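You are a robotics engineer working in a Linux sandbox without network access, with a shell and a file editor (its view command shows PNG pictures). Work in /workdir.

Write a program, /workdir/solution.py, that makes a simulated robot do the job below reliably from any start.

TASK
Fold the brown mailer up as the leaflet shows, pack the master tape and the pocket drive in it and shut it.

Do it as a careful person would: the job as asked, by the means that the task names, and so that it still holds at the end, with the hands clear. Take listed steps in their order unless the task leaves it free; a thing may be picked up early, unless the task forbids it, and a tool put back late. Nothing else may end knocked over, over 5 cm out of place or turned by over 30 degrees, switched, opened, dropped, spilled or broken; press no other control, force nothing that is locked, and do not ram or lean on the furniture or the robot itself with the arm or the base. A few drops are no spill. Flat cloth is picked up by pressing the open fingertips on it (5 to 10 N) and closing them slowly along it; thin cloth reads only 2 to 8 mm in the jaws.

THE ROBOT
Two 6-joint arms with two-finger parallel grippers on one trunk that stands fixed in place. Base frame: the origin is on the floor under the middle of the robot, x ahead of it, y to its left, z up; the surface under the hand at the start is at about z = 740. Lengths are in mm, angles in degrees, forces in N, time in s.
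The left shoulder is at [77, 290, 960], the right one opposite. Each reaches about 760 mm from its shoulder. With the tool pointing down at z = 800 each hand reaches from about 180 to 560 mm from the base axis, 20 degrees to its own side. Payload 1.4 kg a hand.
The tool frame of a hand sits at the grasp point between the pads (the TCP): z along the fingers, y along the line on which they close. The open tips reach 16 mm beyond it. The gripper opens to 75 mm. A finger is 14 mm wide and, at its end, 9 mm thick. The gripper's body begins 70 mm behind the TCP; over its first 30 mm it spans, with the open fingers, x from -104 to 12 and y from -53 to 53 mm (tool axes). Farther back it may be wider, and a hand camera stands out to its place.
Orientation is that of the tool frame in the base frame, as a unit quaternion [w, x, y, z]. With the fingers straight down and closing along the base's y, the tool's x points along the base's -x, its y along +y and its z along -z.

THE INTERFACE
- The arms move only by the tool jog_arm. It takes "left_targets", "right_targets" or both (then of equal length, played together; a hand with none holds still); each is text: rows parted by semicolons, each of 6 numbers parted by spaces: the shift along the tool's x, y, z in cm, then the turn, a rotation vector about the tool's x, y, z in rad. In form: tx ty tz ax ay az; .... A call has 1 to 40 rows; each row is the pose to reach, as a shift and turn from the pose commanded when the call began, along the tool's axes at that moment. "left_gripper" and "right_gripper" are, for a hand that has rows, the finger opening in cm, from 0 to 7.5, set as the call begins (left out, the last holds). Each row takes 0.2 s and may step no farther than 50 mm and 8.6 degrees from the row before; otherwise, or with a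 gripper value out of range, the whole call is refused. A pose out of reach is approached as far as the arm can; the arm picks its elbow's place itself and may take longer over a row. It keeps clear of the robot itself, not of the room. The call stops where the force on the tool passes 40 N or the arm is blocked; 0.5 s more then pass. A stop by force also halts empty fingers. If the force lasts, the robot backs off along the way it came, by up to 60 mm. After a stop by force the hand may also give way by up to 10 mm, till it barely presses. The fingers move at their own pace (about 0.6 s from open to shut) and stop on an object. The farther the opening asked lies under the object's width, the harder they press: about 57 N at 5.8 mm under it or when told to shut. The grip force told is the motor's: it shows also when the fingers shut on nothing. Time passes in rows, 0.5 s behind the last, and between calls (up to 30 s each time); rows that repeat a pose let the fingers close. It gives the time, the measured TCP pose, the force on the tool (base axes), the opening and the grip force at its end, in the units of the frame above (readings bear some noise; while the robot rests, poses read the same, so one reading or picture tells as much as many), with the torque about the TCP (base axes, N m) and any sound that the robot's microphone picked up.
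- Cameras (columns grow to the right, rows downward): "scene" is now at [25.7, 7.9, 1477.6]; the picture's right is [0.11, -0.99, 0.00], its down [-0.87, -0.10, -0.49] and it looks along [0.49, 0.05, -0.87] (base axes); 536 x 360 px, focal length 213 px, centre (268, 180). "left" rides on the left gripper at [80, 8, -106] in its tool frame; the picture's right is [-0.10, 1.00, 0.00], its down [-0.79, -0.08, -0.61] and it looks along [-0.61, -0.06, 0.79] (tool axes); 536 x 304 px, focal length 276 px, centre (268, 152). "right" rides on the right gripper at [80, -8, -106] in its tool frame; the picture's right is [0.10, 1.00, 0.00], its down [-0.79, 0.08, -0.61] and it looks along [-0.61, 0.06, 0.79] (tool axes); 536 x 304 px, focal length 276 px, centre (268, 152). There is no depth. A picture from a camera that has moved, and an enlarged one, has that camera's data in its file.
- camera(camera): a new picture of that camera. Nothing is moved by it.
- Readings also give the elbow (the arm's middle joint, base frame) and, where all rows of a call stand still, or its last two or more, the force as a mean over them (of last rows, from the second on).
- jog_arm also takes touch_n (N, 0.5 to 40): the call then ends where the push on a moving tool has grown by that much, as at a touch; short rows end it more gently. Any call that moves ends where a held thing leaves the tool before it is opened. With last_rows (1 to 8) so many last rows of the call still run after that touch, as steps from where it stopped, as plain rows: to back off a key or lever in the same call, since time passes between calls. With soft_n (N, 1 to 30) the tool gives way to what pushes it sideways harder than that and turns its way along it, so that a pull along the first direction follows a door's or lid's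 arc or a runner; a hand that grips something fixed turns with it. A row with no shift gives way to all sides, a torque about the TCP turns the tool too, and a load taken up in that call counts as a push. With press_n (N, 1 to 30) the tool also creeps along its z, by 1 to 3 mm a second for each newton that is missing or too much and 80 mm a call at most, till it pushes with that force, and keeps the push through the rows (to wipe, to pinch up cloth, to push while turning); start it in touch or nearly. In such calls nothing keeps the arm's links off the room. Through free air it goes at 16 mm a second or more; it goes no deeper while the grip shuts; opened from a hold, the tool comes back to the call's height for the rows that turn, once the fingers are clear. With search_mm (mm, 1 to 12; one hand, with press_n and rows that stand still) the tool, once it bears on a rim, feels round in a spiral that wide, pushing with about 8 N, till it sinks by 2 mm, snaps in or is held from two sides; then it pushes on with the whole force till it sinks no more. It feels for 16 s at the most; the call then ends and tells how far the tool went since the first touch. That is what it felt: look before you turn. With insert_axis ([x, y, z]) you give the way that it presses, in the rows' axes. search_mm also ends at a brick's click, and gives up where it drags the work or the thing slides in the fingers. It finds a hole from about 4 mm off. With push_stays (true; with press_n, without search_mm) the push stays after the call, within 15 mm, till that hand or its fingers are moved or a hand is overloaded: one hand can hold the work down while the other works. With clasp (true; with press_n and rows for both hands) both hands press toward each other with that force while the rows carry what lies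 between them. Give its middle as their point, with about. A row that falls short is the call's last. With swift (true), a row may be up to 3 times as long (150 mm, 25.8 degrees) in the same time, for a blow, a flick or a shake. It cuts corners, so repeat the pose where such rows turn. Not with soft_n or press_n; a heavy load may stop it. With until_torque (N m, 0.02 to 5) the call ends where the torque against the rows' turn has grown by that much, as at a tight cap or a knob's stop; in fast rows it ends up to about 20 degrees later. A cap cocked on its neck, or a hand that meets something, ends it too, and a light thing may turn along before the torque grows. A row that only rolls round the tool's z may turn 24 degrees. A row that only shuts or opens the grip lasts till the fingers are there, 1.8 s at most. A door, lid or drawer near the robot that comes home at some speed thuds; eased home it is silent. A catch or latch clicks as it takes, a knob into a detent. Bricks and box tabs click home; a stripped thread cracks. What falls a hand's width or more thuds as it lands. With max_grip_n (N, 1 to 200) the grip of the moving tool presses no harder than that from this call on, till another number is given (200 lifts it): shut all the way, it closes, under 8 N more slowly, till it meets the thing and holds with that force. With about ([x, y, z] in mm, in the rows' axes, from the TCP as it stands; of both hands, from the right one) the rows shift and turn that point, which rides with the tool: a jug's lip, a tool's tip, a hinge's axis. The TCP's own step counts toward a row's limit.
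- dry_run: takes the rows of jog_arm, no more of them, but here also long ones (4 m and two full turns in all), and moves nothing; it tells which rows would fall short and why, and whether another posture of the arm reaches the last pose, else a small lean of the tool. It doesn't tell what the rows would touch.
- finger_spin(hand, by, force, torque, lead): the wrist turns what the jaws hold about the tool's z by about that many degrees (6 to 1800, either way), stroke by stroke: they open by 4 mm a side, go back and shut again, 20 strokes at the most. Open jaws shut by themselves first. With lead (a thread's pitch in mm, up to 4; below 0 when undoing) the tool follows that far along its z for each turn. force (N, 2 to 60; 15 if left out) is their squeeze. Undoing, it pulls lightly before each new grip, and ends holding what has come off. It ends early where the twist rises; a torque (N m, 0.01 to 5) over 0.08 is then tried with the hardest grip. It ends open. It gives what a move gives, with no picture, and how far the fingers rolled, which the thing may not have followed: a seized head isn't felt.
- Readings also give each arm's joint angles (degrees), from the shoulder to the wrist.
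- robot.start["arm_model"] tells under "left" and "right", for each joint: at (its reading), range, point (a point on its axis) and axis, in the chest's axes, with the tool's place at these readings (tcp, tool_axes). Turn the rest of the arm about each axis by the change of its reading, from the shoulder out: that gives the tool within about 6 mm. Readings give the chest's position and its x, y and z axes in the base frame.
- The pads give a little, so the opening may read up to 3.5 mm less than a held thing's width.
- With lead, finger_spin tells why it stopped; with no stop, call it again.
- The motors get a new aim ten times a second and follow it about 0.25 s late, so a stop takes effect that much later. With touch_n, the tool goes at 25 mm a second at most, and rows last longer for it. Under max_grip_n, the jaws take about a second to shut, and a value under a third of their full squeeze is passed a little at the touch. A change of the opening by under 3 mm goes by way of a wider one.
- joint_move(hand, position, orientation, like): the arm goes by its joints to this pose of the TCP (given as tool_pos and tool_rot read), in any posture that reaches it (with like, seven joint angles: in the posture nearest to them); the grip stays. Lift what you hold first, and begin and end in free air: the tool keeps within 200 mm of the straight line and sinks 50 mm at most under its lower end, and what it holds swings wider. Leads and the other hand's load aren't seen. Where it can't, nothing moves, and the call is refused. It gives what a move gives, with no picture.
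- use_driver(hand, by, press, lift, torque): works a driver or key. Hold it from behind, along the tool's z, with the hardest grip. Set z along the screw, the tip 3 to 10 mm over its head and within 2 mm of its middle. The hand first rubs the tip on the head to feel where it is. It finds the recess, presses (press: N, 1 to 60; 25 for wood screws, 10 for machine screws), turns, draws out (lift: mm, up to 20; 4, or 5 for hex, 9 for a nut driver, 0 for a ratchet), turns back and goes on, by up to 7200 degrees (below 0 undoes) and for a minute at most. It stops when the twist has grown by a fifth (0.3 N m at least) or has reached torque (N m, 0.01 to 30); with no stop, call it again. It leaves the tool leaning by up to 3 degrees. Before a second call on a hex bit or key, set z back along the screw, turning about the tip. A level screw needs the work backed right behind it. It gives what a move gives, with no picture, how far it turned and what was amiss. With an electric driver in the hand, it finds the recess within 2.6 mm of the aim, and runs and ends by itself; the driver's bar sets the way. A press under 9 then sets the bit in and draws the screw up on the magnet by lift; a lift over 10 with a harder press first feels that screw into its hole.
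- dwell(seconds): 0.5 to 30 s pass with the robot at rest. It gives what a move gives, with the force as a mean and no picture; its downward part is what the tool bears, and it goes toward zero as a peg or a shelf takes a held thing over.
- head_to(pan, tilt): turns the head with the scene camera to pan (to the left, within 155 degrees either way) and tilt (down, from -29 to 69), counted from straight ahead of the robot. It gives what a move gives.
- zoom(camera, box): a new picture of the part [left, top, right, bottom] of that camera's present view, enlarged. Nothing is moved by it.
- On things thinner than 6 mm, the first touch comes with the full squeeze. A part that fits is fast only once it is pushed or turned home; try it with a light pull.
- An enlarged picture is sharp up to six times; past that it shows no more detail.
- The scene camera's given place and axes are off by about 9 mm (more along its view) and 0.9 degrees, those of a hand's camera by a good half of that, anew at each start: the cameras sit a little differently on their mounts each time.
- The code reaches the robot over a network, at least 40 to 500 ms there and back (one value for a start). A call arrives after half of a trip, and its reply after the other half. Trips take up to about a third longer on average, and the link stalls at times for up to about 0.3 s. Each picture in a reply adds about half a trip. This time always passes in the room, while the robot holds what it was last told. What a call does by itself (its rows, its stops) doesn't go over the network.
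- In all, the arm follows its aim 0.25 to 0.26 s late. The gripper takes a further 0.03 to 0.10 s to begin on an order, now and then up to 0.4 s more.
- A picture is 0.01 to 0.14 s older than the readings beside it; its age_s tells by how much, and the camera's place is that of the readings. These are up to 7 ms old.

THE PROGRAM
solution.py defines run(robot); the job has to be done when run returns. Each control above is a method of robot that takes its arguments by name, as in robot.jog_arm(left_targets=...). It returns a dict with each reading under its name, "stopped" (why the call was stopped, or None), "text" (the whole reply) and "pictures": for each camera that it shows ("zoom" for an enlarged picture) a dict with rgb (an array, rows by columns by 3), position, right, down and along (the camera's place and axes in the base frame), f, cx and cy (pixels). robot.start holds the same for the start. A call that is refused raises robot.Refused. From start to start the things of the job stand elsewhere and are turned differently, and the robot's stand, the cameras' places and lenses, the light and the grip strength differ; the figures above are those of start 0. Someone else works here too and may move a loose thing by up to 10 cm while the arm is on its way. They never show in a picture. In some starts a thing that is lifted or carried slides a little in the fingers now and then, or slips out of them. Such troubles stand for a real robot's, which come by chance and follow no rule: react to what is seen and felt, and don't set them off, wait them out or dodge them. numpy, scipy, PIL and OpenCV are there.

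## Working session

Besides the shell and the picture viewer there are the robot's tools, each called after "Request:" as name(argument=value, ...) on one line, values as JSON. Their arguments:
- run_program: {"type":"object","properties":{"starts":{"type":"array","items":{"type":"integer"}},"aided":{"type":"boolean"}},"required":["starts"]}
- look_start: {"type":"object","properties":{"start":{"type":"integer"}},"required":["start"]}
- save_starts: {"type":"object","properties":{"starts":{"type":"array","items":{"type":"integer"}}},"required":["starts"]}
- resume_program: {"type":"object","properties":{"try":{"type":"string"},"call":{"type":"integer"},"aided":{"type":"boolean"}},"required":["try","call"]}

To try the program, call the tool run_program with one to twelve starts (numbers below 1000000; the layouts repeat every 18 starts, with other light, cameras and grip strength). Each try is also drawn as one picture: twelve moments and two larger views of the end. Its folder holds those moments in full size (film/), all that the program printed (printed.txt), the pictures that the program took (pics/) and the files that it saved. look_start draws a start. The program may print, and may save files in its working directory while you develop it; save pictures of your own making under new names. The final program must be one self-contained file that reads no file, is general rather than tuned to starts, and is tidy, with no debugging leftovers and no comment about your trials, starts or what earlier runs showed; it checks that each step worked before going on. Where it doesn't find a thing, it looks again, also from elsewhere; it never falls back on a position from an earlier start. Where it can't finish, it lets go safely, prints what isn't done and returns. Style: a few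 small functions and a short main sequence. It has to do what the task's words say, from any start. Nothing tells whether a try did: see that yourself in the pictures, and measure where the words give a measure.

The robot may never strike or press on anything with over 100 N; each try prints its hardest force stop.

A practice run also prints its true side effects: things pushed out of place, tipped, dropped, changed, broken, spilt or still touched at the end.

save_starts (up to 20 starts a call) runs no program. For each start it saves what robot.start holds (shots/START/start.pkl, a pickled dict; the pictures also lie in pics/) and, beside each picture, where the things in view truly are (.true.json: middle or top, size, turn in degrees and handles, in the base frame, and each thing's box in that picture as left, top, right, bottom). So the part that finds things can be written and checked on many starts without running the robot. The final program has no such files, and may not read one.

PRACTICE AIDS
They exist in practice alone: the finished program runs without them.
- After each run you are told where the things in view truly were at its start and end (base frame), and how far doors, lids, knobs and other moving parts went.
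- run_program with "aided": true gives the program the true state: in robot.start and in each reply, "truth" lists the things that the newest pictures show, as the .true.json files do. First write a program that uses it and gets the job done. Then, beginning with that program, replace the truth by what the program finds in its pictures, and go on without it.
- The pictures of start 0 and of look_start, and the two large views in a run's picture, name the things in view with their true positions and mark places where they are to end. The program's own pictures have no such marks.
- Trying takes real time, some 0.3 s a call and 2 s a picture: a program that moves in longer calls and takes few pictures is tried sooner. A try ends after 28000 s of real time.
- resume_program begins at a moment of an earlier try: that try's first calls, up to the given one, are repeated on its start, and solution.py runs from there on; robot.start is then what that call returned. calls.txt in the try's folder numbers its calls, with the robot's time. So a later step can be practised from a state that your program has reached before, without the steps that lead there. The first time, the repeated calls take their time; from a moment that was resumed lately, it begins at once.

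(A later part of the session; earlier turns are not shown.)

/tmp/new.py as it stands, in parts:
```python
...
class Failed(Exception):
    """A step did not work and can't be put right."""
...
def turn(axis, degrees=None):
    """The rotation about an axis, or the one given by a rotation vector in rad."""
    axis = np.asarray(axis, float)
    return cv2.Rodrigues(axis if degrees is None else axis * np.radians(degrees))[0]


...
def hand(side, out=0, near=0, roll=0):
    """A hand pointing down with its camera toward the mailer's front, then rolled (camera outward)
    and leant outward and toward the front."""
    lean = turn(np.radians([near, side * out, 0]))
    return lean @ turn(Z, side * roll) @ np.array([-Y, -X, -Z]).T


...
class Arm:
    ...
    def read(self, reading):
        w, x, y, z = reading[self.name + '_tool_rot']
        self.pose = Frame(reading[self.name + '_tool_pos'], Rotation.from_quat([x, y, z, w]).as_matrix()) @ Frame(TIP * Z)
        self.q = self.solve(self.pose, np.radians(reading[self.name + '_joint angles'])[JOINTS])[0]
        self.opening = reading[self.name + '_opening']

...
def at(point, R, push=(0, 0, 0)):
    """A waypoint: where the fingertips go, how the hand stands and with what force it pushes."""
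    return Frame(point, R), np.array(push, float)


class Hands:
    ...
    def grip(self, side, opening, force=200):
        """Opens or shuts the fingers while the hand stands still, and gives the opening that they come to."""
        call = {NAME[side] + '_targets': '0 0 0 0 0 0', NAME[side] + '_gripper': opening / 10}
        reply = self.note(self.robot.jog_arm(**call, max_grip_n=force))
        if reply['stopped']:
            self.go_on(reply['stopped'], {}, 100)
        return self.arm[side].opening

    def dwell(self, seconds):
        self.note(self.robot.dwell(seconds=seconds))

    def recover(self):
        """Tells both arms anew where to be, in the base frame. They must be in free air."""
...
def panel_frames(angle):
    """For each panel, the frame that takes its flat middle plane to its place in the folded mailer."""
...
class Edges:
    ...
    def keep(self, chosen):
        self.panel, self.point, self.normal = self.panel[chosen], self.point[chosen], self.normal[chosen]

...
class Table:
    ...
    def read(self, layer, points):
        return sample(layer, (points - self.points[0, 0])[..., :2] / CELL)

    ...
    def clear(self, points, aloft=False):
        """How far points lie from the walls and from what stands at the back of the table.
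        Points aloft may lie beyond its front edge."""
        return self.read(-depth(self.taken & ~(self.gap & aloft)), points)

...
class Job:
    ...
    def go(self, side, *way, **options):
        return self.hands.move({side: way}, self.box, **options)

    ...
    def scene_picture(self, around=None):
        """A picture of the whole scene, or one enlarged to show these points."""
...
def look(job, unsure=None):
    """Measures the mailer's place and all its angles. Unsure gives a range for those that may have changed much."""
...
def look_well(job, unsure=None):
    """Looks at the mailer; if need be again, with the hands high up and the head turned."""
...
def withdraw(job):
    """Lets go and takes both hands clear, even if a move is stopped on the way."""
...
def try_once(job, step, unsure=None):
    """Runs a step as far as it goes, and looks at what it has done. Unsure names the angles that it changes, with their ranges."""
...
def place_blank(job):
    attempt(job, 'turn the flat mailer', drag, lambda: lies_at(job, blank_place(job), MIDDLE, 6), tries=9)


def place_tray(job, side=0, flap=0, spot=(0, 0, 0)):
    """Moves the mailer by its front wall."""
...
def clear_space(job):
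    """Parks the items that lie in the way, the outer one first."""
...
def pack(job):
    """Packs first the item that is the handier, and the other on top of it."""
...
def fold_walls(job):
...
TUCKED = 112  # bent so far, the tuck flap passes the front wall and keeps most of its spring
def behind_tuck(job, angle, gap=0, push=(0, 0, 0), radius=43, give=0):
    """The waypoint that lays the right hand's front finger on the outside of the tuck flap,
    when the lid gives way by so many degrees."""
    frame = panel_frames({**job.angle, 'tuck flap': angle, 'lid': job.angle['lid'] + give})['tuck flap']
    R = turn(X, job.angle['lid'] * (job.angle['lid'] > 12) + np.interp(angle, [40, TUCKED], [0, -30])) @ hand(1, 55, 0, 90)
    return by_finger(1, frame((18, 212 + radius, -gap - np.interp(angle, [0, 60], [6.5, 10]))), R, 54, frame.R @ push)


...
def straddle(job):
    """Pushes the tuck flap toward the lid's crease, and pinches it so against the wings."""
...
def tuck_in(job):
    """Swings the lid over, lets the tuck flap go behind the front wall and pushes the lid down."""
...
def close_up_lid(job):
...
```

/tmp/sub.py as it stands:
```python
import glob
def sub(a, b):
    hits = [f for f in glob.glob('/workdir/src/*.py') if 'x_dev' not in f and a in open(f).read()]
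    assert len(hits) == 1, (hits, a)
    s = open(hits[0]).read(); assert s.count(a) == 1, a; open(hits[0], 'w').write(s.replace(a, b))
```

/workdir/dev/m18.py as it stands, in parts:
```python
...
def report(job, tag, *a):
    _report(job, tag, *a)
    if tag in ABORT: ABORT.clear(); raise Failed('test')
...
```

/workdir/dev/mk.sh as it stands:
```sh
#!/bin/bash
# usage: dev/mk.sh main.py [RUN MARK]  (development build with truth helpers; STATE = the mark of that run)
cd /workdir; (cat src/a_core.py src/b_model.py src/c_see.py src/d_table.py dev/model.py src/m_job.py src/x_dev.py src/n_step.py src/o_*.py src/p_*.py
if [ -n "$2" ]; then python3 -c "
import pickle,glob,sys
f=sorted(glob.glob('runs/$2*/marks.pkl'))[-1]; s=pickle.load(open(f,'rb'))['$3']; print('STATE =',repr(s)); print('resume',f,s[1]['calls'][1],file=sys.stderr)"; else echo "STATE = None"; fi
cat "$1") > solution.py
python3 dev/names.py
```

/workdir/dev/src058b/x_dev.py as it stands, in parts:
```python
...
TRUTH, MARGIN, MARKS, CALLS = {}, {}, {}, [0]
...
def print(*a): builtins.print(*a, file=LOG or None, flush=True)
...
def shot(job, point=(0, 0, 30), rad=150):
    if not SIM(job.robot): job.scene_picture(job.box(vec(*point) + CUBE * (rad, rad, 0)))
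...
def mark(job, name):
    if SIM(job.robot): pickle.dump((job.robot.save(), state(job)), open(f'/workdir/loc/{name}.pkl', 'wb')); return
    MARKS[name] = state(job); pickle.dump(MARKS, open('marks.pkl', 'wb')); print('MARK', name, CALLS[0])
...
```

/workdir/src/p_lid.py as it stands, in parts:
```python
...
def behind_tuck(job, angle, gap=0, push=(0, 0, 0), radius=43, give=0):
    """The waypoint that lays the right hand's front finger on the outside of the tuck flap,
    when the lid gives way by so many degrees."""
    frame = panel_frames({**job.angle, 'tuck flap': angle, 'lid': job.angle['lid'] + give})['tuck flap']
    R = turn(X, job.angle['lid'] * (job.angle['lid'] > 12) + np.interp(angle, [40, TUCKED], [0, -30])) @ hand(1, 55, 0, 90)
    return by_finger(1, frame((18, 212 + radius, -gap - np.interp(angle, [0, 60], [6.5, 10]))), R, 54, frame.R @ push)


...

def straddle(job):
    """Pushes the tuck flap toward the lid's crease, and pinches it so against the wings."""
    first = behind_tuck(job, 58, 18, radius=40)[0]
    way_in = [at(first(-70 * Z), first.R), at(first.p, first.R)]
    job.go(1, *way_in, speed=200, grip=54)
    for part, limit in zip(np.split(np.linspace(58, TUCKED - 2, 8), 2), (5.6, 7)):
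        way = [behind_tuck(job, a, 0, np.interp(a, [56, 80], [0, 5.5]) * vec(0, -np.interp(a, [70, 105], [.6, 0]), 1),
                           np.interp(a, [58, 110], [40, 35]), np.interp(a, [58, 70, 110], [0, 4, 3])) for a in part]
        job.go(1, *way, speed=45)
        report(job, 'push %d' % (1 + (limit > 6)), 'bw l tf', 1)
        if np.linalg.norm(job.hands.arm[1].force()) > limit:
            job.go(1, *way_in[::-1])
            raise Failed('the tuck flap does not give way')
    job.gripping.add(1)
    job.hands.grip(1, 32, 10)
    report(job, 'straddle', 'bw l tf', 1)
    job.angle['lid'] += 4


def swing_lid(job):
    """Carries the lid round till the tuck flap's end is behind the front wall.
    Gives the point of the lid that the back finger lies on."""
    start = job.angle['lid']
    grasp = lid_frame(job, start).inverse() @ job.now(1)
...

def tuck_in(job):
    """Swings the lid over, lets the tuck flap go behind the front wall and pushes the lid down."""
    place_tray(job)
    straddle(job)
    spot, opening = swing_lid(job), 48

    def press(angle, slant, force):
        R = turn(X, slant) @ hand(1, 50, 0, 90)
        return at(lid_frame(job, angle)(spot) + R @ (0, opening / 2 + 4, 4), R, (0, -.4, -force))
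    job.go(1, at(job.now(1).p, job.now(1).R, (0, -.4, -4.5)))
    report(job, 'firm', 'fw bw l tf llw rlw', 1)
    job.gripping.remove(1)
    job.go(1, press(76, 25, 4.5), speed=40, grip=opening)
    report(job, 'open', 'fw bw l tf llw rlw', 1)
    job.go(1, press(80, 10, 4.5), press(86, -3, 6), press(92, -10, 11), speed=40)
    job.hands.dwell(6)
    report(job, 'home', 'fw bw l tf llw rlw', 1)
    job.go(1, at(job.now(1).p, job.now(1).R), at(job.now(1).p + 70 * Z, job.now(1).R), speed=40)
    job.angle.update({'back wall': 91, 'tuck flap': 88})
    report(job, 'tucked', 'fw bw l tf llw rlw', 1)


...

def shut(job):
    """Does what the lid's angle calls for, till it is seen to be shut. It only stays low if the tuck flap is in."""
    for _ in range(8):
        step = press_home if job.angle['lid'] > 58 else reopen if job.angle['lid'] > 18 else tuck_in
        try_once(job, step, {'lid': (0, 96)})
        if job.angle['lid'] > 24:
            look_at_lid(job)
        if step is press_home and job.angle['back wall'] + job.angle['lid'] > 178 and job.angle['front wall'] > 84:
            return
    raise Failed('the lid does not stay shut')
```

```bash
cd /workdir; cp -r src dev/src060; cat > /tmp/e1.py <<'EOF'
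exec(open('/tmp/sub.py').read())
sub('''def straddle(job):
    """Pushes the tuck flap toward the lid's crease, and pinches it so against the wings."""
''', '''def straddle(job, give):
    """Pushes the tuck flap toward the lid's crease, which gives way by so many degrees, and pinches it so against the wings."""
''')
sub('''                           np.interp(a, [58, 110], [40, 35]), np.interp(a, [58, 70, 110], [0, 4, 3])) for a in part]
''', '''                           np.interp(a, [58, 110], [40, 35]), np.interp(a, [58, 70 + give / 3, 110], [0, give, give - 1])) for a in part]
''')
sub('''    job.gripping.add(1)
    job.hands.grip(1, 32, 10)
    report(job, 'straddle', 'bw l tf', 1)
    job.angle['lid'] += 4
''', '''    job.gripping.add(1)
    opening = job.hands.grip(1, 32, 10)
    report(job, 'straddle', 'bw l tf', 1)
    if opening > 47:
        job.hands.grip(1, 70)
        job.gripping.remove(1)
        job.go(1, *way_in[::-1])
        raise Failed('the fingers missed the tuck flap')
    job.angle['lid'] += give
''')
sub('''def tuck_in(job):
    """Swings the lid over, lets the tuck flap go behind the front wall and pushes the lid down."""
    place_tray(job)
    straddle(job)
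''', '''def tuck_in(job, give=4):
    """Swings the lid over, lets the tuck flap go behind the front wall and pushes the lid down."""
    straddle(job, give)
''')
sub('''def shut(job):
    """Does what the lid's angle calls for, till it is seen to be shut. It only stays low if the tuck flap is in."""
    for _ in range(8):
        step = press_home if job.angle['lid'] > 58 else reopen if job.angle['lid'] > 18 else tuck_in
        try_once(job, step, {'lid': (0, 96)})
''', '''def tuck_in_again(job):
    """The crease of a lid that has been over before is soft, and gives way much farther."""
    place_tray(job)
    tuck_in(job, 24 - job.angle['lid'])


def shut(job):
    """Does what the lid's angle calls for, till it is seen to be shut. It only stays low if the tuck flap is in."""
    place_tray(job)
    step = tuck_in
    for _ in range(9):
        try_once(job, step, {'lid': (-12, 96)})
''')
sub('''            return
    raise Failed('the lid does not stay shut')
''', '''            return
        step = press_home if job.angle['lid'] > 58 else reopen if job.angle['lid'] > 10 else tuck_in_again
    raise Failed('the lid does not stay shut')
''')
EOF
python3 /tmp/e1.py
cat > dev/m19.py <<'EOF'
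def main(job):
    job.hands.lost = True; job.hands.recover()
    job.scene_picture()
    job.angle.update({'back wall': 82, 'tuck flap': 68})
    look(job, {'back wall': (70, 96), 'lid': (-12, 24)})
    try: tuck_in_again(job)
    except Failed as e: print('FAILED', e)
    shot(job, rad=130)
EOF
dev/mk.sh dev/m19.py 060_start203 wings
```

```text
undefined: none
resume runs/060_start203/marks.pkl 357
```

Request:
resume_program(try="060_start203", call=418, aided=true)

```text
start 203: the program ran to its end; ended at 1004 s after 7 calls; force stops 0; side effects: none; picture: runs/061_start203/film.png
truly, at the start (base frame, mm): brown mailer middle [426.0, 34.0, 741.0], turned -124.0 degrees; master tape middle [277.0, -155.0, 750.0], turned 156.0 degrees; brown mailer inside top [429.0, 31.0, 743.0], turned -124.0 degrees; pocket drive middle [412.0, -221.0, 748.0], turned 120.0 degrees; green synth lead middle [328.0, 512.0, 743.0]; green plug middle [423.0, 491.0, 746.0], turned -90.0 degrees; green plug middle [423.0, 533.0, 746.0], turned -90.0 degrees; red plug middle [423.0, 580.0, 746.0], turned -90.0 degrees; red synth lead middle [328.0, 601.0, 743.0]; red plug middle [423.0, 622.0, 746.0], turned -90.0 degrees; brown mailer right inner wall middle [324.0, -115.0, 741.0], turned to -0.0 degrees (shut 90.0, open 0.0); brown mailer right wall top middle [343.0, -88.0, 742.0], turned to -0.0 degrees (shut 90.0, open 0.0); white plug middle [424.0, 669.0, 746.0], turned -90.0 degrees; brown mailer right outer wall middle [362.0, -60.0, 742.0], turned to 0.0 degrees (shut 90.0, open 0.0); brown mailer right back ear middle [435.0, -96.0, 741.0], turned to 0.0 degrees (shut 90.0, open 0.0); brown mailer right front ear middle [302.0, -5.0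, 741.0], turned to -0.0 degrees (shut 90.0, open 0.0)
truly, at the end (base frame, mm): brown mailer middle [407.0, 16.0, 741.0], turned -115.0 degrees; master tape middle [429.0, 28.0, 751.0], turned -111.0 degrees; brown mailer inside top [410.0, 14.0, 743.0], turned -115.0 degrees; pocket drive middle [425.0, 24.0, 768.0], turned -111.0 degrees; brown mailer right lid wing middle [383.0, -78.0, 833.0], turned to -0.8 degrees (shut 90.0, open 0.0); brown mailer left front ear middle [383.0, 130.0, 770.0], turned to 51.9 degrees (shut 90.0, open 0.0); brown mailer right inner wall middle [330.0, -148.0, 742.0], turned to -0.0 degrees (shut 90.0, open 0.0); brown mailer right wall top middle [344.0, -118.0, 742.0], turned to 0.0 degrees (shut 90.0, open 0.0); brown mailer tuck flap middle [364.0, 35.0, 853.0], turned to 57.1 degrees (shut 90.0, open 0.0); brown mailer left lid wing middle [441.0, 77.0, 815.0], turned to 95.4 degrees (shut 90.0, open 0.0); brown mailer right back ear middle [401.0, -73.0, 773.0], turned to 82.8 degrees (shut 90.0, open 0.0); brown mailer right outer wall middle [359.0, -88.0, 742.0], turned to 0.0 degrees (shut 90.0, open 0.0); brown mailer left inner wall middle [483.0, 179.0, 742.0], turned to 0.6 degrees (shut 90.0, open 0.0); brown mailer left wall top middle [469.0, 150.0, 742.0], turned to 0.5 degrees (shut 90.0, open 0.0); brown mailer left outer wall middle [455.0, 119.0, 742.0], turned to 0.1 degrees (shut 90.0, open 0.0); brown mailer front wall middle [335.0, 49.0, 755.0], turned to 25.7 degrees (shut 90.0, open 0.0)
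truly, parts that move: brown mailer right inner wall turns from 90 (shut) to 0 (open) degrees: -0 at the start, -0.1 to 0.2 on the way, -0 at the end; brown mailer right wall top turns from 90 (shut) to 0 (open) degrees: -0 at the start, -0.1 to 0.4 on the way, 0 at the end; brown mailer right outer wall turns from 90 (shut) to 0 (open) degrees: 0 at the start, -0.1 to 0.6 on the way, 0 at the end; brown mailer right back ear turns from 90 (shut) to 0 (open) degrees: 0 at the start, -0.9 to 146.2 on the way, 82.8 at the end; brown mailer right front ear turns from 90 (shut) to 0 (open) degrees: -0 at the start, -18.3 to 170.1 on the way, 87.6 at the end; brown mailer left front ear turns from 90 (shut) to 0 (open) degrees: -0 at the start, -18.3 to 169.3 on the way, 51.9 at the end; brown mailer front wall turns from 90 (shut) to 0 (open) degrees: -0 at the start, -0 to 144.8 on the way, 25.7 at the end; brown mailer left wall top turns from 90 (shut) to 0 (open) degrees: 0 at the start, 0 to 0.7 on the way, 0.5 at the end
```

View /workdir/runs/061_start203/film.png

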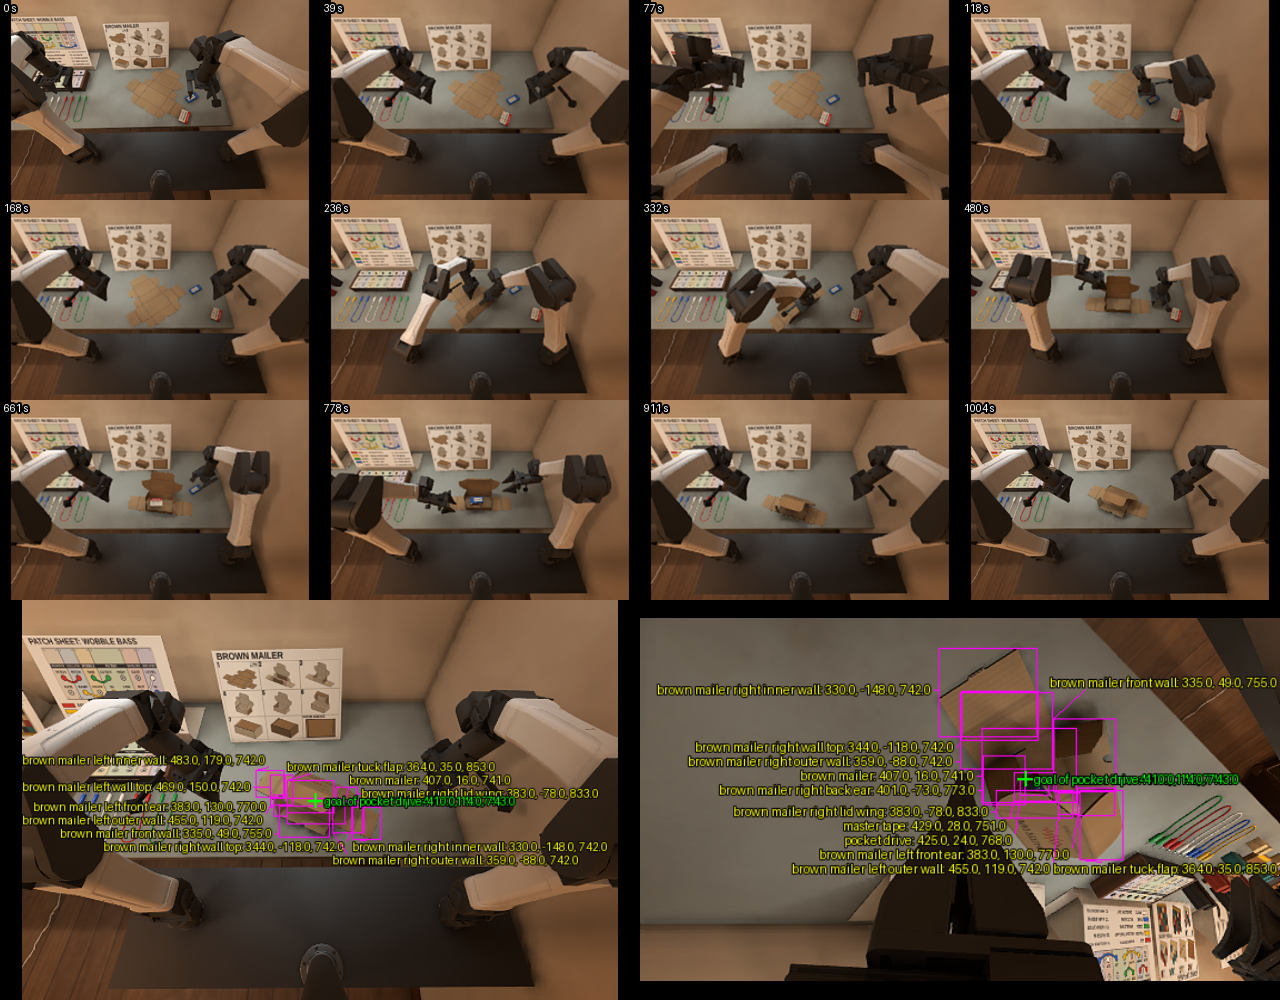

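```bash
cd /workdir; cut -c1-200 runs/061_start203/log.txt | head
```

```text
look      #361 fit 0.18 box [379.7  38.6 740.8] -99.7 err [-27.3  22.6] 15.3 tilt 0 fw=83(26) bw=97(-) l=24(-) tf=68(57) rfe=97(-) rbe=83(83) rlw=101(-1) row=87(0) rwt=90(0.0) riw=89(-0) lfe=99(52) lb
look      #361 fit 0.19 box [372.8  40.4 740.8] -100.1 err [-34.2  24.4] 14.9 tilt 0 fw=80(26) bw=96(-) l=24(-) tf=68(57) rfe=97(-) rbe=83(83) rlw=95(-1) row=87(0) rwt=90(0.0) riw=89(-0) lfe=98(52) lb
look      #361 fit 0.20 box [363.1  45.8 740.8] -101.0 err [-43.9  29.8] 14.0 tilt 0 fw=82(26) bw=95(-) l=23(-) tf=68(57) rfe=96(-) rbe=83(83) rlw=100(-1) row=86(0) rwt=90(0.0) riw=90(-0) lfe=97(52) l
look      #362 fit 0.40 box [363.6  36.7 740.8] -115.2 err [-43.4  20.7] -0.2 tilt 0 fw=83(26) bw=96(-) l=17(-) tf=69(57) rfe=96(-) rbe=83(83) rlw=103(-1) row=82(0) rwt=91(0.0) riw=90(-0) lfe=96(52) l
look      #362 fit 0.37 box [369.7  37.3 740.8] -110.3 err [-37.3  21.3] 4.7 tilt 0 fw=83(26) bw=96(-) l=20(-) tf=68(57) rfe=96(-) rbe=83(83) rlw=100(-1) row=87(0) rwt=90(0.0) riw=89(-0) lfe=96(52) lb
look      #362 fit 0.32 box [370.8  34.5 740.8] -107.0 err [-36.2  18.5] 8.0 tilt 0 fw=81(26) bw=95(-) l=23(-) tf=68(57) rfe=96(-) rbe=84(83) rlw=101(-1) row=85(0) rwt=92(0.0) riw=91(-0) lfe=96(52) lb
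GAVE UP Failed the mailer is not to be made out
```

```bash
cd /workdir; cat > dev/m18.py <<'EOF'
_report, ABORT, RETRY, TARGET = report, [], [], [24]
class Unfolded(Failed): pass
def report(job, tag, *a):
    _report(job, tag, *a)
    if tag in ABORT: ABORT.clear(); raise Failed('test')
    if tag == 'push 2' and RETRY and len(RETRY) < 3 and TRUTH.get('tuck flap', {}).get('now', 116) < 100:
        first = behind_tuck(job, 58, 18, radius=40, give=RETRY[-1] / 2)[0]
        job.go(1, at(first.p, first.R), at(first(-70 * Z), first.R)); raise Unfolded('unfolded')
_search = search_angle
def search_angle(job, picture, choices, unsure):
    _search(job, picture, choices, unsure)
    if unsure == ['tuck flap']: keep(job, picture, 'side')
def tuck_in_again(job):
    place_tray(job)
    RETRY.clear()
    for more in (0, 4, 8):
        RETRY.append(TARGET[0] + more - job.angle['lid']); print('AGAIN target', TARGET[0] + more, 'lid %.0f bw %.0f' % (job.angle['lid'], job.angle['back wall']))
        try: return tuck_in(job, RETRY[-1])
        except Unfolded:
            withdraw(job); look_well(job, {'lid': (-12, 30)})
def main(job):
    k = int(job.robot.start['left_tool_pos'][0] * 10)
    ABORT.append('open' if k % 3 else 'lid 48'); TARGET[0] = 22 if k % 2 else 28
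    clear_space(job)
    place_blank(job)
    mark(job, 'placed')
    fold_walls(job)
    pack(job)
    mark(job, 'packed')
    close_up_lid(job)
    job.hands.dwell(10); look(job); report(job, 'end', 'fw bw l tf llw rlw'); shot(job, rad=110)
EOF
cat /tmp/l.sh; cat loc/a5.py; dev/mk.sh dev/m18.py; . /tmp/l.sh; (time M=wings lf loc/a5.py) 2>&1 | cut -c1-170 | tail -30
```

```text
l() { python3 loc/t2.py $1 2>&1 | grep -v '^look\|^saw' | sed -E 's/ +/ /g; s/ (R|L) \[[^]]*\] F \[[^]]*\] op -?[0-9.]+//g; s/ [LR]\.f\|[a-z]+//g; s/ NEAR$//; s/ #[0-9]+ t=[0-9]+ box//' | cut -c1-220; }
lf() { python3 loc/t2.py $1 2>&1 | grep -v '^look\|^saw' | sed -E 's/ +/ /g; s/ NEAR$//; s/ #[0-9]+ t=[0-9]+ box//; s/([0-9])\.[0-9]?([] ])/\1\2/g' | cut -c1-220; }
def main(job):
    if 'S' in os.environ: job.robot.preset(**eval('dict(%s)' % os.environ['S'])); job.hands.dwell(1)
    job.angle.update({n: TRUTH[n]['now'] for n in job.angle if n in TRUTH})
    look(job)
    shut(job)
undefined: none
push 1 [383 21 742] -88/0 bw=85 l=4 tf=98 R [ 20 57 158 ] F [-0 0 -3] op 54 NEAR R.f|tf
push 2 [383 21 742] -88/0 bw=85 l=5 tf=116 R [ 19 54 141] F [-1 0 -5] op 54 NEAR R.f|tf
straddle [383 22 742] -88/0 bw=84 l=4 tf=124 R [ 19 51 143] F [-1 1 -5] op 32 NEAR R.f|l R.f|tf
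free [383 22 742] -88/0 bw=84 l=4 tf=124 llw=95 rlw=90 R [ 19 51 143] F [ 0 0 -7] op 32 NEAR R.f|l R.f|tf
lid 24 [383 22 742] -88/0 fw=86 bw=91 l=17 tf=124 llw=95 rlw=90 R [ 19 16 136] F [-0 0 -6] op 32 NEAR R.f|l R.f|tf
lid 48 [383 22 742] -88/0 fw=86 bw=91 l=41 tf=124 llw=95 rlw=90 R [ 19 -10 116] F [-1 1 -5] op 32 NEAR R.f|l R.f|tf
lid 58 [383 22 742] -88/0 fw=86 bw=91 l=51 tf=124 llw=95 rlw=90 R [ 19 -19 104 ] F [-2 2 -5] op 32 NEAR R.f|l R.f|tf
lid 70 [384 22 742] -88/0 fw=86 bw=91 l=64 tf=124 llw=95 rlw=90 R [ 19 -25 88 ] F [-2 2 -4] op 32 NEAR R.f|l R.f|tf
firm [384 22 742] -88/0 fw=86 bw=91 l=64 tf=123 llw=95 rlw=90 R [ 19 -26 87] F [ 0 -0 -4] op 32 NEAR R.f|l R.f|tf
open [386 21 742] -88/0 fw=84 bw=89 l=68 tf=98 llw=95 rlw=90 R [ 20 -30 84] F [ 1 -1 -3] op 48 NEAR R.f|fw R.f|l R.f|tf
home [381 16 742] -87/0 fw=84 bw=91 l=92 tf=88 llw=95 rlw=90 R [ 25 -42 70] F [ 1 -1 -6] op 48 NEAR R.f|l R.f|tf
tucked [381 16 742] -87/0 fw=84 bw=91 l=92 tf=88 llw=95 rlw=90 R [ 26 -43 135] F [ 1 -0 1] op 48 NEAR R.f|l
beside 91 88 [381 16 742] -87/0 bw=91 l=91 tf=88 R [202 -3 170] F [ 0 0 -0] op 75.0
upright [381 16 742] -87/0 fw=91 bw=89 l=93 tf=86 llw=95 rlw=90 R [ -9 -19 65] F [ -1 0 -13] op -0 L [-18 -60 49] F [ 3 5 -5] op -0 NEAR L.f|fw L.f|tf R.f|l
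shut [381 16 742] -87/0 fw=89 bw=89 l=93 tf=86 llw=95 rlw=90 R [ -8 -20 130] F [ 1 -0 2] op -0 NEAR L.f|fw L.f|tf R.f|l
beside 93 86 [381 16 742] -87/0 bw=89 l=93 tf=87 R [202 -3 170] F [ 0 0 -0] op 75.0
DONE

real	0m31.495s
user	0m31.256s
sys	0m0.139s
```

```bash
cd /workdir; cat > /tmp/e2.py <<'EOF'
exec(open('/tmp/sub.py').read())
sub('''    frame = panel_frames({**job.angle, 'tuck flap': angle, 'lid': job.angle['lid'] + give})['tuck flap']
    R = turn(X, job.angle['lid'] * (job.angle['lid'] > 12) + np.interp(angle, [40, TUCKED], [0, -30])) @ hand(1, 55, 0, 90)
''', '''    lid = job.angle['lid'] + give
    frame = panel_frames({**job.angle, 'tuck flap': angle, 'lid': lid})['tuck flap']
    R = turn(X, (lid - 4) * (lid > 16) + np.interp(angle, [40, TUCKED], [0, -30])) @ hand(1, 55, 0, 90)
''')
EOF
python3 /tmp/e2.py; grep -n "crease\|def preset" -i loc/sim.py | head -30; ls loc/*.py
```

```text
80:    def creases(s):
101:            s.creases(); s.tabs(); mujoco.mj_step(m,d,4)
176:        for _ in range(int(max(0,seconds-1)/.008)): s.creases()
191:    def preset(s,**mx):
loc/a1.py
loc/a10.py
loc/a11.py
loc/a12.py
loc/a2.py
loc/a20.py
loc/a21.py
loc/a22.py
loc/a23.py
loc/a24.py
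loc/a25.py
loc/a26.py
loc/a27.py
loc/a3.py
loc/a30.py
loc/a31.py
loc/a32.py
loc/a4.py
loc/a5.py
loc/a6.py
loc/a7.py
loc/a8.py
loc/a9.py
loc/b1.py
loc/b2.py
loc/c1.py
loc/c2.py
loc/c3.py
loc/c4.py
loc/clear.py
loc/g1.py
loc/g2.py
loc/g3.py
loc/g4.py
loc/guard.py
loc/h.py
loc/mk_ears.py
loc/sim.py
loc/t0.py
loc/t1.py
loc/t2.py
```

```bash
cd /workdir; sed -n '76,96p;191,200p' loc/sim.py | cut -c1-220; cat > loc/a6b.py <<'EOF'
def main(job):
    job.angle.update({n: TRUTH[n]['now'] for n in job.angle if n in TRUTH})
    look(job)
    try_once(job, reopen, {'lid': (-12, 96)})
    tuck_in_again(job)
EOF
dev/mk.sh dev/m18.py; . /tmp/l.sh; M=sprung lf loc/a6b.py 2>&1 | cut -c1-170 | tail -22
```

```text
            d.qpos[s.aq[h]]=q+s.off[h]; d.ctrl[s.ac[h]]=q+s.off[h]
            for f in(1,-1): d.joint(f'{h} f{f}').qpos=.0375
        s.faces={}; s.film=[]; s.filmdt=None; s.nextfilm=0; s.sound=[]; s.hits={}; s.views=None; s.maxF=0
        s.wait(.1); s.start=s.read(); s.start['arm_model']=MODEL
    def creases(s):
        a=s.d.qpos[s.hq]; s.mx=np.maximum(s.mx,np.abs(a))
        s.cr=getattr(s,'cr',0*a); s.cr+=(.05*s.mx-s.cr)*.002*(np.abs(a)>s.mx-.14)*(s.mx>.5)
        w=np.radians(np.minimum(np.maximum(np.degrees(s.mx),16),16.8+.32*np.degrees(s.mx)))-s.cr
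        Mp=np.interp(np.degrees(s.mx),[0,30,90,140],[.25,.25,.21,.235])-.056; k=np.minimum(1.5,Mp/np.maximum(np.minimum(s.mx,w),1e-3)); w=w+.028/k
        s.rest=np.clip(s.rest,a-w,a+w)
        s.m.jnt_stiffness[s.hj]=k*s.L; s.m.qpos_spring[s.hq]=s.rest
    def tabs(s):
        d=s.d; fl=d.body('floor'); R=fl.xmat.reshape(3,3); d.qfrc_applied[:]=0
        for n,sg in(('left',-1),('right',1)):
            b=d.body(n+' inner wall'); P=b.xpos+b.xmat.reshape(3,3)@[.2115*sg,0,0]; p=R.T@(P-fl.xpos)*1000; x=p[0]*sg; F=0
            Fz=0
            if p[2]<2 and 74.8<x<85 and not s.latched[n]: s.latched[n]=True; s.sound.append('click')
            if s.latched[n]:
                for k in(' outer wall',' wall top',' inner wall'): i=s.H.index(n+k); s.m.jnt_stiffness[s.hj[i]]=4; s.m.qpos_spring[s.hq[i]]=np.pi/2
    def wait(s,t):
        m,d=s.m,s.d
    def preset(s,**mx):
        """name=(max angle reached[, present angle]); names by initials"""
        for i,n in enumerate(s.H):
            v=mx.get(''.join(w[0] for w in n.split()))
            if v is None: continue
            v=np.ravel(v); s.mx[i]=np.radians(v[0]); s.cr[i]=.05*s.mx[i]; u=max(0,.73*v[0]-16.8); s.rest[i]=np.radians(max(0,u-.16*(v[0]-u))); s.d.qpos[s.hq[i]]=np.radians(v[1] if len(v)>1 else u)
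            if len(v)>2: s.rest[i]=np.radians(v[2])
        s.wait(.2); s.start=s.read(); s.start['arm_model']=MODEL
    def render(s,az,el,at=(0,0,50),span=380,W=400,Hh=300):
        """az 0: seen from the box's front"""
undefined: none
ledge [380 -16 742] -87/0 bw=88 l=32 tf=72 llw=95 rlw=90 L [-76 -35 70] F [ -0 -0 -14] op -0 NEAR L.f|lfe L.f|low L.f|lwt
open 19 [380 -16 742] -87/0 bw=84 l=24 tf=72 llw=95 rlw=90 R [-55 -36 156] F [ 0 -0 0] op -0 L [-76 -35 70] F [ -0 -0 -14] op -0 NEAR L.f|lfe L.f|low L.f|lwt R.f|tf
open 0 [380 -16 742] -87/0 bw=84 l=0 tf=72 llw=95 rlw=90 R [-55 9 183] F [-0 1 -0] op -0 L [-76 -35 70] F [ -0 -0 -14] op -0 NEAR L.f|lfe L.f|low L.f|lwt R.f|tf
open -20 [380 -16 742] -87/0 bw=84 l=-20 tf=70 llw=95 rlw=90 R [-55 56 191] F [ 0 1 -1 ] op -0 L [-76 -35 70] F [ -0 -0 -14] op -0 NEAR L.f|lfe L.f|low L.f|lwt R.f|tf
open -40 [380 -16 742] -87/0 bw=84 l=-37 tf=60 llw=95 rlw=90 R [-54 103 178] F [ 0 0 -1 ] op -0 L [-76 -35 70] F [ -0 -0 -14] op -0 NEAR L.f|lfe L.f|low L.f|lwt R.f|tf
opened [380 -16 742] -87/0 bw=84 l=-1 tf=74 llw=95 rlw=90 R [ 12 -57 190] F [ 2 -0 2] op -0 L [-76 -35 70] F [ -0 -0 -14] op -0 NEAR L.f|lfe L.f|low L.f|lwt R.f|tf
slid [383 17 742] -91/0 L [-19 -53 38] F [-0 0 0] op 2 NEAR L.f|fw L.f|lfe L.f|low L.f|lwt
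carried [385 22 742] -91/0 L [-25 -52 39 ] F [-0 0 0] op 2 NEAR L.f|fw
push 1 [385 22 742] -91/0 bw=84 l=22 tf=97 R [ 20 27 154] F [ 0 2 -3] op 54 NEAR L.body|tf:6 L.f|fw R.f|tf
push 2 [392 24 742] -91/0 bw=84 l=27 tf=112 R [ 17 30 134] F [-0 2 -3] op 54 NEAR R.f|tf
straddle [393 24 742] -91/0 bw=84 l=22 tf=126 R [ 17 34 136] F [-0 1 -3] op 32 NEAR R.f|l R.f|tf
free [393 24 742] -91/0 bw=84 l=22 tf=125 llw=94 rlw=90 R [ 17 33 136] F [-0 -0 -6] op 32 NEAR R.f|l R.f|tf
lid 24 [393 24 742] -91/0 fw=89 bw=84 l=22 tf=125 llw=94 rlw=90 R [ 17 33 136] F [-0 -0 -6] op 32.4
lid 48 [393 24 742] -91/0 fw=89 bw=91 l=39 tf=125 llw=94 rlw=90 R [ 17 -0 117] F [-1 1 -4] op 32 NEAR R.f|l R.f|tf
lid 58 [393 24 742] -91/0 fw=89 bw=91 l=49 tf=124 llw=94 rlw=90 R [ 17 -9 106] F [-0 1 -3] op 32 NEAR R.f|l R.f|tf
lid 70 [393 24 742] -91/0 fw=89 bw=91 l=61 tf=124 llw=94 rlw=90 R [ 17 -17 91] F [-0 1 -2] op 32 NEAR R.f|l R.f|tf
firm [393 24 742] -91/0 fw=89 bw=91 l=61 tf=123 llw=94 rlw=90 R [ 17 -17 91] F [-0 -0 -4] op 32 NEAR R.f|l R.f|tf
open [396 23 742] -90/0 fw=84 bw=90 l=65 tf=99 llw=94 rlw=90 R [ 19 -25 87] F [ 2 -2 -1] op 48 NEAR R.f|fw R.f|l R.f|tf
home [388 14 742] -91/0 fw=84 bw=91 l=92 tf=88 llw=94 rlw=90 R [ 28 -40 70] F [ 1 -2 -4 ] op 48 NEAR R.f|l
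tucked [388 14 742] -91/0 fw=84 bw=91 l=92 tf=88 llw=94 rlw=90 R [ 29 -41 136 ] F [ 1 -0 1] op 48 NEAR R.f|l
DONE
```

```bash
cd /workdir; dev/mk.sh dev/m18.py
```

```text
undefined: none
```

Request:
run_program(starts=[216,217,219,220,222,223,225,227,228,230,231,233], aided=true)

```text
start 216: the program ran to its end; ended at 1081 s after 542 calls; force stops 1, the hardest at 40 N; side effects: none; picture: runs/062_start216/film.png
truly, at the start (base frame, mm): brown mailer middle [476.0, 83.0, 742.0], turned -16.0 degrees; master tape middle [398.0, -150.0, 748.0], turned 117.0 degrees; brown mailer inside top [477.0, 87.0, 743.0], turned -16.0 degrees; pocket drive middle [524.0, -165.0, 748.0], turned 25.0 degrees; brown mailer left inner wall middle [302.0, 131.0, 742.0], turned to -0.0 degrees (shut 90.0, open 0.0); brown mailer left wall top middle [333.0, 123.0, 742.0], turned to -0.0 degrees (shut 90.0, open 0.0); brown mailer left outer wall middle [366.0, 114.0, 742.0], turned to -0.0 degrees (shut 90.0, open 0.0); brown mailer left front ear middle [355.0, 33.0, 742.0], turned to -0.0 degrees (shut 90.0, open 0.0); brown mailer left back ear middle [399.0, 188.0, 742.0], turned to -0.0 degrees (shut 90.0, open 0.0); brown mailer front wall middle [454.0, 4.0, 742.0], turned to -0.0 degrees (shut 90.0, open 0.0); brown mailer left lid wing middle [429.0, 265.0, 742.0], turned to -0.0 degrees (shut 90.0, open 0.0); brown mailer back wall middle [498.0, 162.0, 742.0], turned to -0.0 degrees (shut 90.0, open 0.0); brown mailer right front ear middle [553.0, -22.0, 742.0], turned to -0.0 degrees (shut 90.0, open 0.0); brown mailer lid middle [519.0, 239.0, 742.0], turned to 0.0 degrees (shut 90.0, open 0.0); brown mailer tuck flap middle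 [540.0, 313.0, 741.0], turned to 0.0 degrees (shut 90.0, open 0.0); brown mailer right back ear middle [596.0, 133.0, 742.0], turned to -0.0 degrees (shut 90.0, open 0.0)
truly, at the end (base frame, mm): brown mailer middle [409.0, 29.0, 741.0], turned -89.0 degrees; master tape middle [409.0, 35.0, 751.0], turned -85.0 degrees; brown mailer inside top [413.0, 29.0, 743.0], turned -89.0 degrees; pocket drive middle [410.0, 35.0, 768.0], turned 94.0 degrees; brown mailer left wall top middle [408.0, 109.0, 802.0], turned to 94.5 degrees (shut 90.0, open 0.0); brown mailer left lid wing middle [450.0, 98.0, 855.0], turned to 100.5 degrees (shut 90.0, open 0.0); brown mailer left front ear middle [379.0, 109.0, 771.0], turned to 89.4 degrees (shut 90.0, open 0.0); brown mailer left outer wall middle [408.0, 113.0, 772.0], turned to 89.5 degrees (shut 90.0, open 0.0); brown mailer left inner wall middle [408.0, 106.0, 772.0], turned to 84.8 degrees (shut 90.0, open 0.0); brown mailer left back ear middle [440.0, 110.0, 772.0], turned to 89.4 degrees (shut 90.0, open 0.0); green synth lead middle [378.0, 462.0, 743.0]; brown mailer right wall top middle [410.0, -51.0, 803.0], turned to 80.3 degrees (shut 90.0, open 0.0); brown mailer tuck flap middle [459.0, 30.0, 919.0], turned to 55.8 degrees (shut 90.0, open 0.0); brown mailer right lid wing middle [452.0, -38.0, 855.0], turned to 99.9 degrees (shut 90.0, open 0.0); brown mailer right front ear middle [381.0, -51.0, 771.0], turned to 89.4 degrees (shut 90.0, open 0.0); brown mailer right outer wall middle [410.0, -54.0, 772.0], turned to 89.6 degrees (shut 90.0, open 0.0)
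truly, parts that move: brown mailer left inner wall turns from 90 (shut) to 0 (open) degrees: -0 at the start, -0 to 112.3 on the way, 84.8 at the end; brown mailer left wall top turns from 90 (shut) to 0 (open) degrees: -0 at the start, -0 to 97 on the way, 94.5 at the end; brown mailer left outer wall turns from 90 (shut) to 0 (open) degrees: -0 at the start, -0 to 90.4 on the way, 89.5 at the end; brown mailer left front ear turns from 90 (shut) to 0 (open) degrees: -0 at the start, -18.4 to 169 on the way, 89.4 at the end; brown mailer left back ear turns from 90 (shut) to 0 (open) degrees: -0 at the start, -1.1 to 149.8 on the way, 89.4 at the end; brown mailer front wall turns from 90 (shut) to 0 (open) degrees: -0 at the start, -0.1 to 144.8 on the way, 89.4 at the end; brown mailer left lid wing turns from 90 (shut) to 0 (open) degrees: -0 at the start, -26.4 to 172 on the way, 100.5 at the end; brown mailer back wall turns from 90 (shut) to 0 (open) degrees: -0 at the start, -0 to 91.4 on the way, 84.9 at the end

start 217: the program ran to its end; ended at 1336 s after 563 calls; force stops 1, the hardest at 40 N; side effects: none; picture: runs/062_start217/film.png
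truly, at the start (base frame, mm): brown mailer middle [296.0, 113.0, 742.0], turned 178.0 degrees; master tape middle [210.0, -247.0, 748.0], turned 146.0 degrees; brown mailer inside top [296.0, 109.0, 743.0], turned 178.0 degrees; pocket drive middle [340.0, -332.0, 748.0], turned -95.0 degrees; green plug middle [323.0, 441.0, 746.0], turned -90.0 degrees; green plug middle [323.0, 483.0, 746.0], turned -90.0 degrees; green synth lead middle [228.0, 462.0, 743.0]; red plug middle [323.0, 530.0, 746.0], turned -90.0 degrees; red synth lead middle [228.0, 551.0, 743.0]; red plug middle [323.0, 572.0, 746.0], turned -90.0 degrees; brown mailer tuck flap middle [287.0, -126.0, 742.0], turned to 0.0 degrees (shut 90.0, open 0.0); white plug middle [324.0, 619.0, 746.0], turned -90.0 degrees; brown mailer lid middle [290.0, -49.0, 742.0], turned to -0.0 degrees (shut 90.0, open 0.0); brown mailer front wall middle [299.0, 195.0, 742.0], turned to -0.0 degrees (shut 90.0, open 0.0); brown mailer right lid wing middle [196.0, -46.0, 742.0], turned to 0.0 degrees (shut 90.0, open 0.0); brown mailer left lid wing middle [384.0, -53.0, 742.0], turned to -0.0 degrees (shut 90.0, open 0.0)
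truly, at the end (base frame, mm): brown mailer middle [393.0, 33.0, 741.0], turned -92.0 degrees; master tape middle [395.0, 36.0, 767.0], turned -93.0 degrees; brown mailer inside top [397.0, 33.0, 743.0], turned -92.0 degrees; pocket drive middle [396.0, 35.0, 751.0], turned -91.0 degrees; brown mailer left wall top middle [397.0, 114.0, 803.0], turned to 79.6 degrees (shut 90.0, open 0.0); brown mailer left lid wing middle [441.0, 99.0, 855.0], turned to 102.1 degrees (shut 90.0, open 0.0); brown mailer left front ear middle [368.0, 115.0, 771.0], turned to 89.5 degrees (shut 90.0, open 0.0); brown mailer left outer wall middle [397.0, 117.0, 772.0], turned to 89.6 degrees (shut 90.0, open 0.0); brown mailer left inner wall middle [397.0, 110.0, 774.0], turned to 99.6 degrees (shut 90.0, open 0.0); green plug middle [323.0, 441.0, 746.0], turned -90.0 degrees; brown mailer left back ear middle [429.0, 112.0, 773.0], turned to 89.4 degrees (shut 90.0, open 0.0); brown mailer right lid wing middle [435.0, -41.0, 855.0], turned to 87.9 degrees (shut 90.0, open 0.0); brown mailer right wall top middle [390.0, -47.0, 803.0], turned to 80.3 degrees (shut 90.0, open 0.0); brown mailer tuck flap middle [447.0, 31.0, 918.0], turned to 59.7 degrees (shut 90.0, open 0.0); green plug middle [323.0, 483.0, 746.0], turned -90.0 degrees; green synth lead middle [228.0, 462.0, 743.0]
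truly, parts that move: brown mailer tuck flap turns from 90 (shut) to 0 (open) degrees: 0 at the start, -0.3 to 125 on the way, 59.7 at the end; brown mailer lid turns from 90 (shut) to 0 (open) degrees: -0 at the start, -35.5 to 41.5 on the way, -2.3 at the end; brown mailer front wall turns from 90 (shut) to 0 (open) degrees: -0 at the start, -0 to 144.4 on the way, 90 at the end; brown mailer right lid wing turns from 90 (shut) to 0 (open) degrees: 0 at the start, -0.6 to 170.5 on the way, 87.9 at the end; brown mailer left lid wing turns from 90 (shut) to 0 (open) degrees: -0 at the start, -26.9 to 172 on the way, 102.1 at the end; brown mailer left front ear turns from 90 (shut) to 0 (open) degrees: -0 at the start, -17.3 to 167.8 on the way, 89.5 at the end; brown mailer right front ear turns from 90 (shut) to 0 (open) degrees: -0 at the start, -17.3 to 169.8 on the way, 89.5 at the end; brown mailer left outer wall turns from 90 (shut) to 0 (open) degrees: -0 at the start, -0 to 90.5 on the way, 89.6 at the end

start 219: the program ran to its end; ended at 1224 s after 625 calls; force stops 0; side effects: none; picture: runs/062_start219/film.png
truly, at the start (base frame, mm): brown mailer middle [311.0, 96.0, 742.0], turned 54.0 degrees; master tape middle [423.0, -136.0, 748.0], turned -99.0 degrees; brown mailer inside top [308.0, 98.0, 743.0], turned 54.0 degrees; pocket drive middle [606.0, 62.0, 748.0], turned -12.0 degrees; brown mailer left front ear middle [315.0, -35.0, 742.0], turned to -0.0 degrees (shut 90.0, open 0.0); brown mailer left wall top middle [223.0, -24.0, 742.0], turned to -0.0 degrees (shut 90.0, open 0.0); brown mailer left inner wall middle [204.0, -50.0, 742.0], turned to -0.0 degrees (shut 90.0, open 0.0); brown mailer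 left outer wall middle [243.0, 4.0, 742.0], turned to -0.0 degrees (shut 90.0, open 0.0); brown mailer right back ear middle [306.0, 226.0, 742.0], turned to -0.0 degrees (shut 90.0, open 0.0); brown mailer front wall middle [377.0, 47.0, 742.0], turned to -0.0 degrees (shut 90.0, open 0.0); brown mailer back wall middle [245.0, 144.0, 742.0], turned to -0.1 degrees (shut 90.0, open 0.0); brown mailer right lid wing middle [235.0, 268.0, 742.0], turned to -0.0 degrees (shut 90.0, open 0.0); brown mailer right outer wall middle [378.0, 188.0, 742.0], turned to -0.0 degrees (shut 90.0, open 0.0); brown mailer lid middle [180.0, 192.0, 742.0], turned to -0.0 degrees (shut 90.0, open 0.0); brown mailer right wall top middle [398.0, 215.0, 742.0], turned to -0.0 degrees (shut 90.0, open 0.0); brown mailer left back ear middle [185.0, 61.0, 742.0], turned to -0.0 degrees (shut 90.0, open 0.0)
truly, at the end (base frame, mm): brown mailer middle [396.0, 23.0, 741.0], turned -92.0 degrees; master tape middle [400.0, 28.0, 767.0], turned -91.0 degrees; brown mailer inside top [400.0, 23.0, 743.0], turned -92.0 degrees; pocket drive middle [399.0, 34.0, 751.0], turned 89.0 degrees; brown mailer left wall top middle [398.0, 103.0, 803.0], turned to 81.1 degrees (shut 90.0, open 0.0); brown mailer left lid wing middle [444.0, 90.0, 855.0], turned to 100.0 degrees (shut 90.0, open 0.0); brown mailer left outer wall middle [398.0, 106.0, 772.0], turned to 89.6 degrees (shut 90.0, open 0.0); brown mailer left inner wall middle [398.0, 99.0, 774.0], turned to 98.2 degrees (shut 90.0, open 0.0); mailer leaflet middle [460.0, 471.0, 873.0], turned -42.0 degrees; brown mailer left back ear middle [431.0, 102.0, 773.0], turned to 89.4 degrees (shut 90.0, open 0.0); brown mailer right lid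 wing middle [440.0, -50.0, 855.0], turned to 91.4 degrees (shut 90.0, open 0.0); brown mailer right wall top middle [393.0, -57.0, 803.0], turned to 80.2 degrees (shut 90.0, open 0.0); brown mailer tuck flap middle [454.0, 21.0, 919.0], turned to 54.3 degrees (shut 90.0, open 0.0); brown mailer right outer wall middle [393.0, -61.0, 772.0], turned to 89.6 degrees (shut 90.0, open 0.0); brown mailer right inner wall middle [394.0, -54.0, 774.0], turned to 99.0 degrees (shut 90.0, open 0.0); brown mailer right back ear middle [426.0, -58.0, 773.0], turned to 89.4 degrees (shut 90.0, open 0.0)
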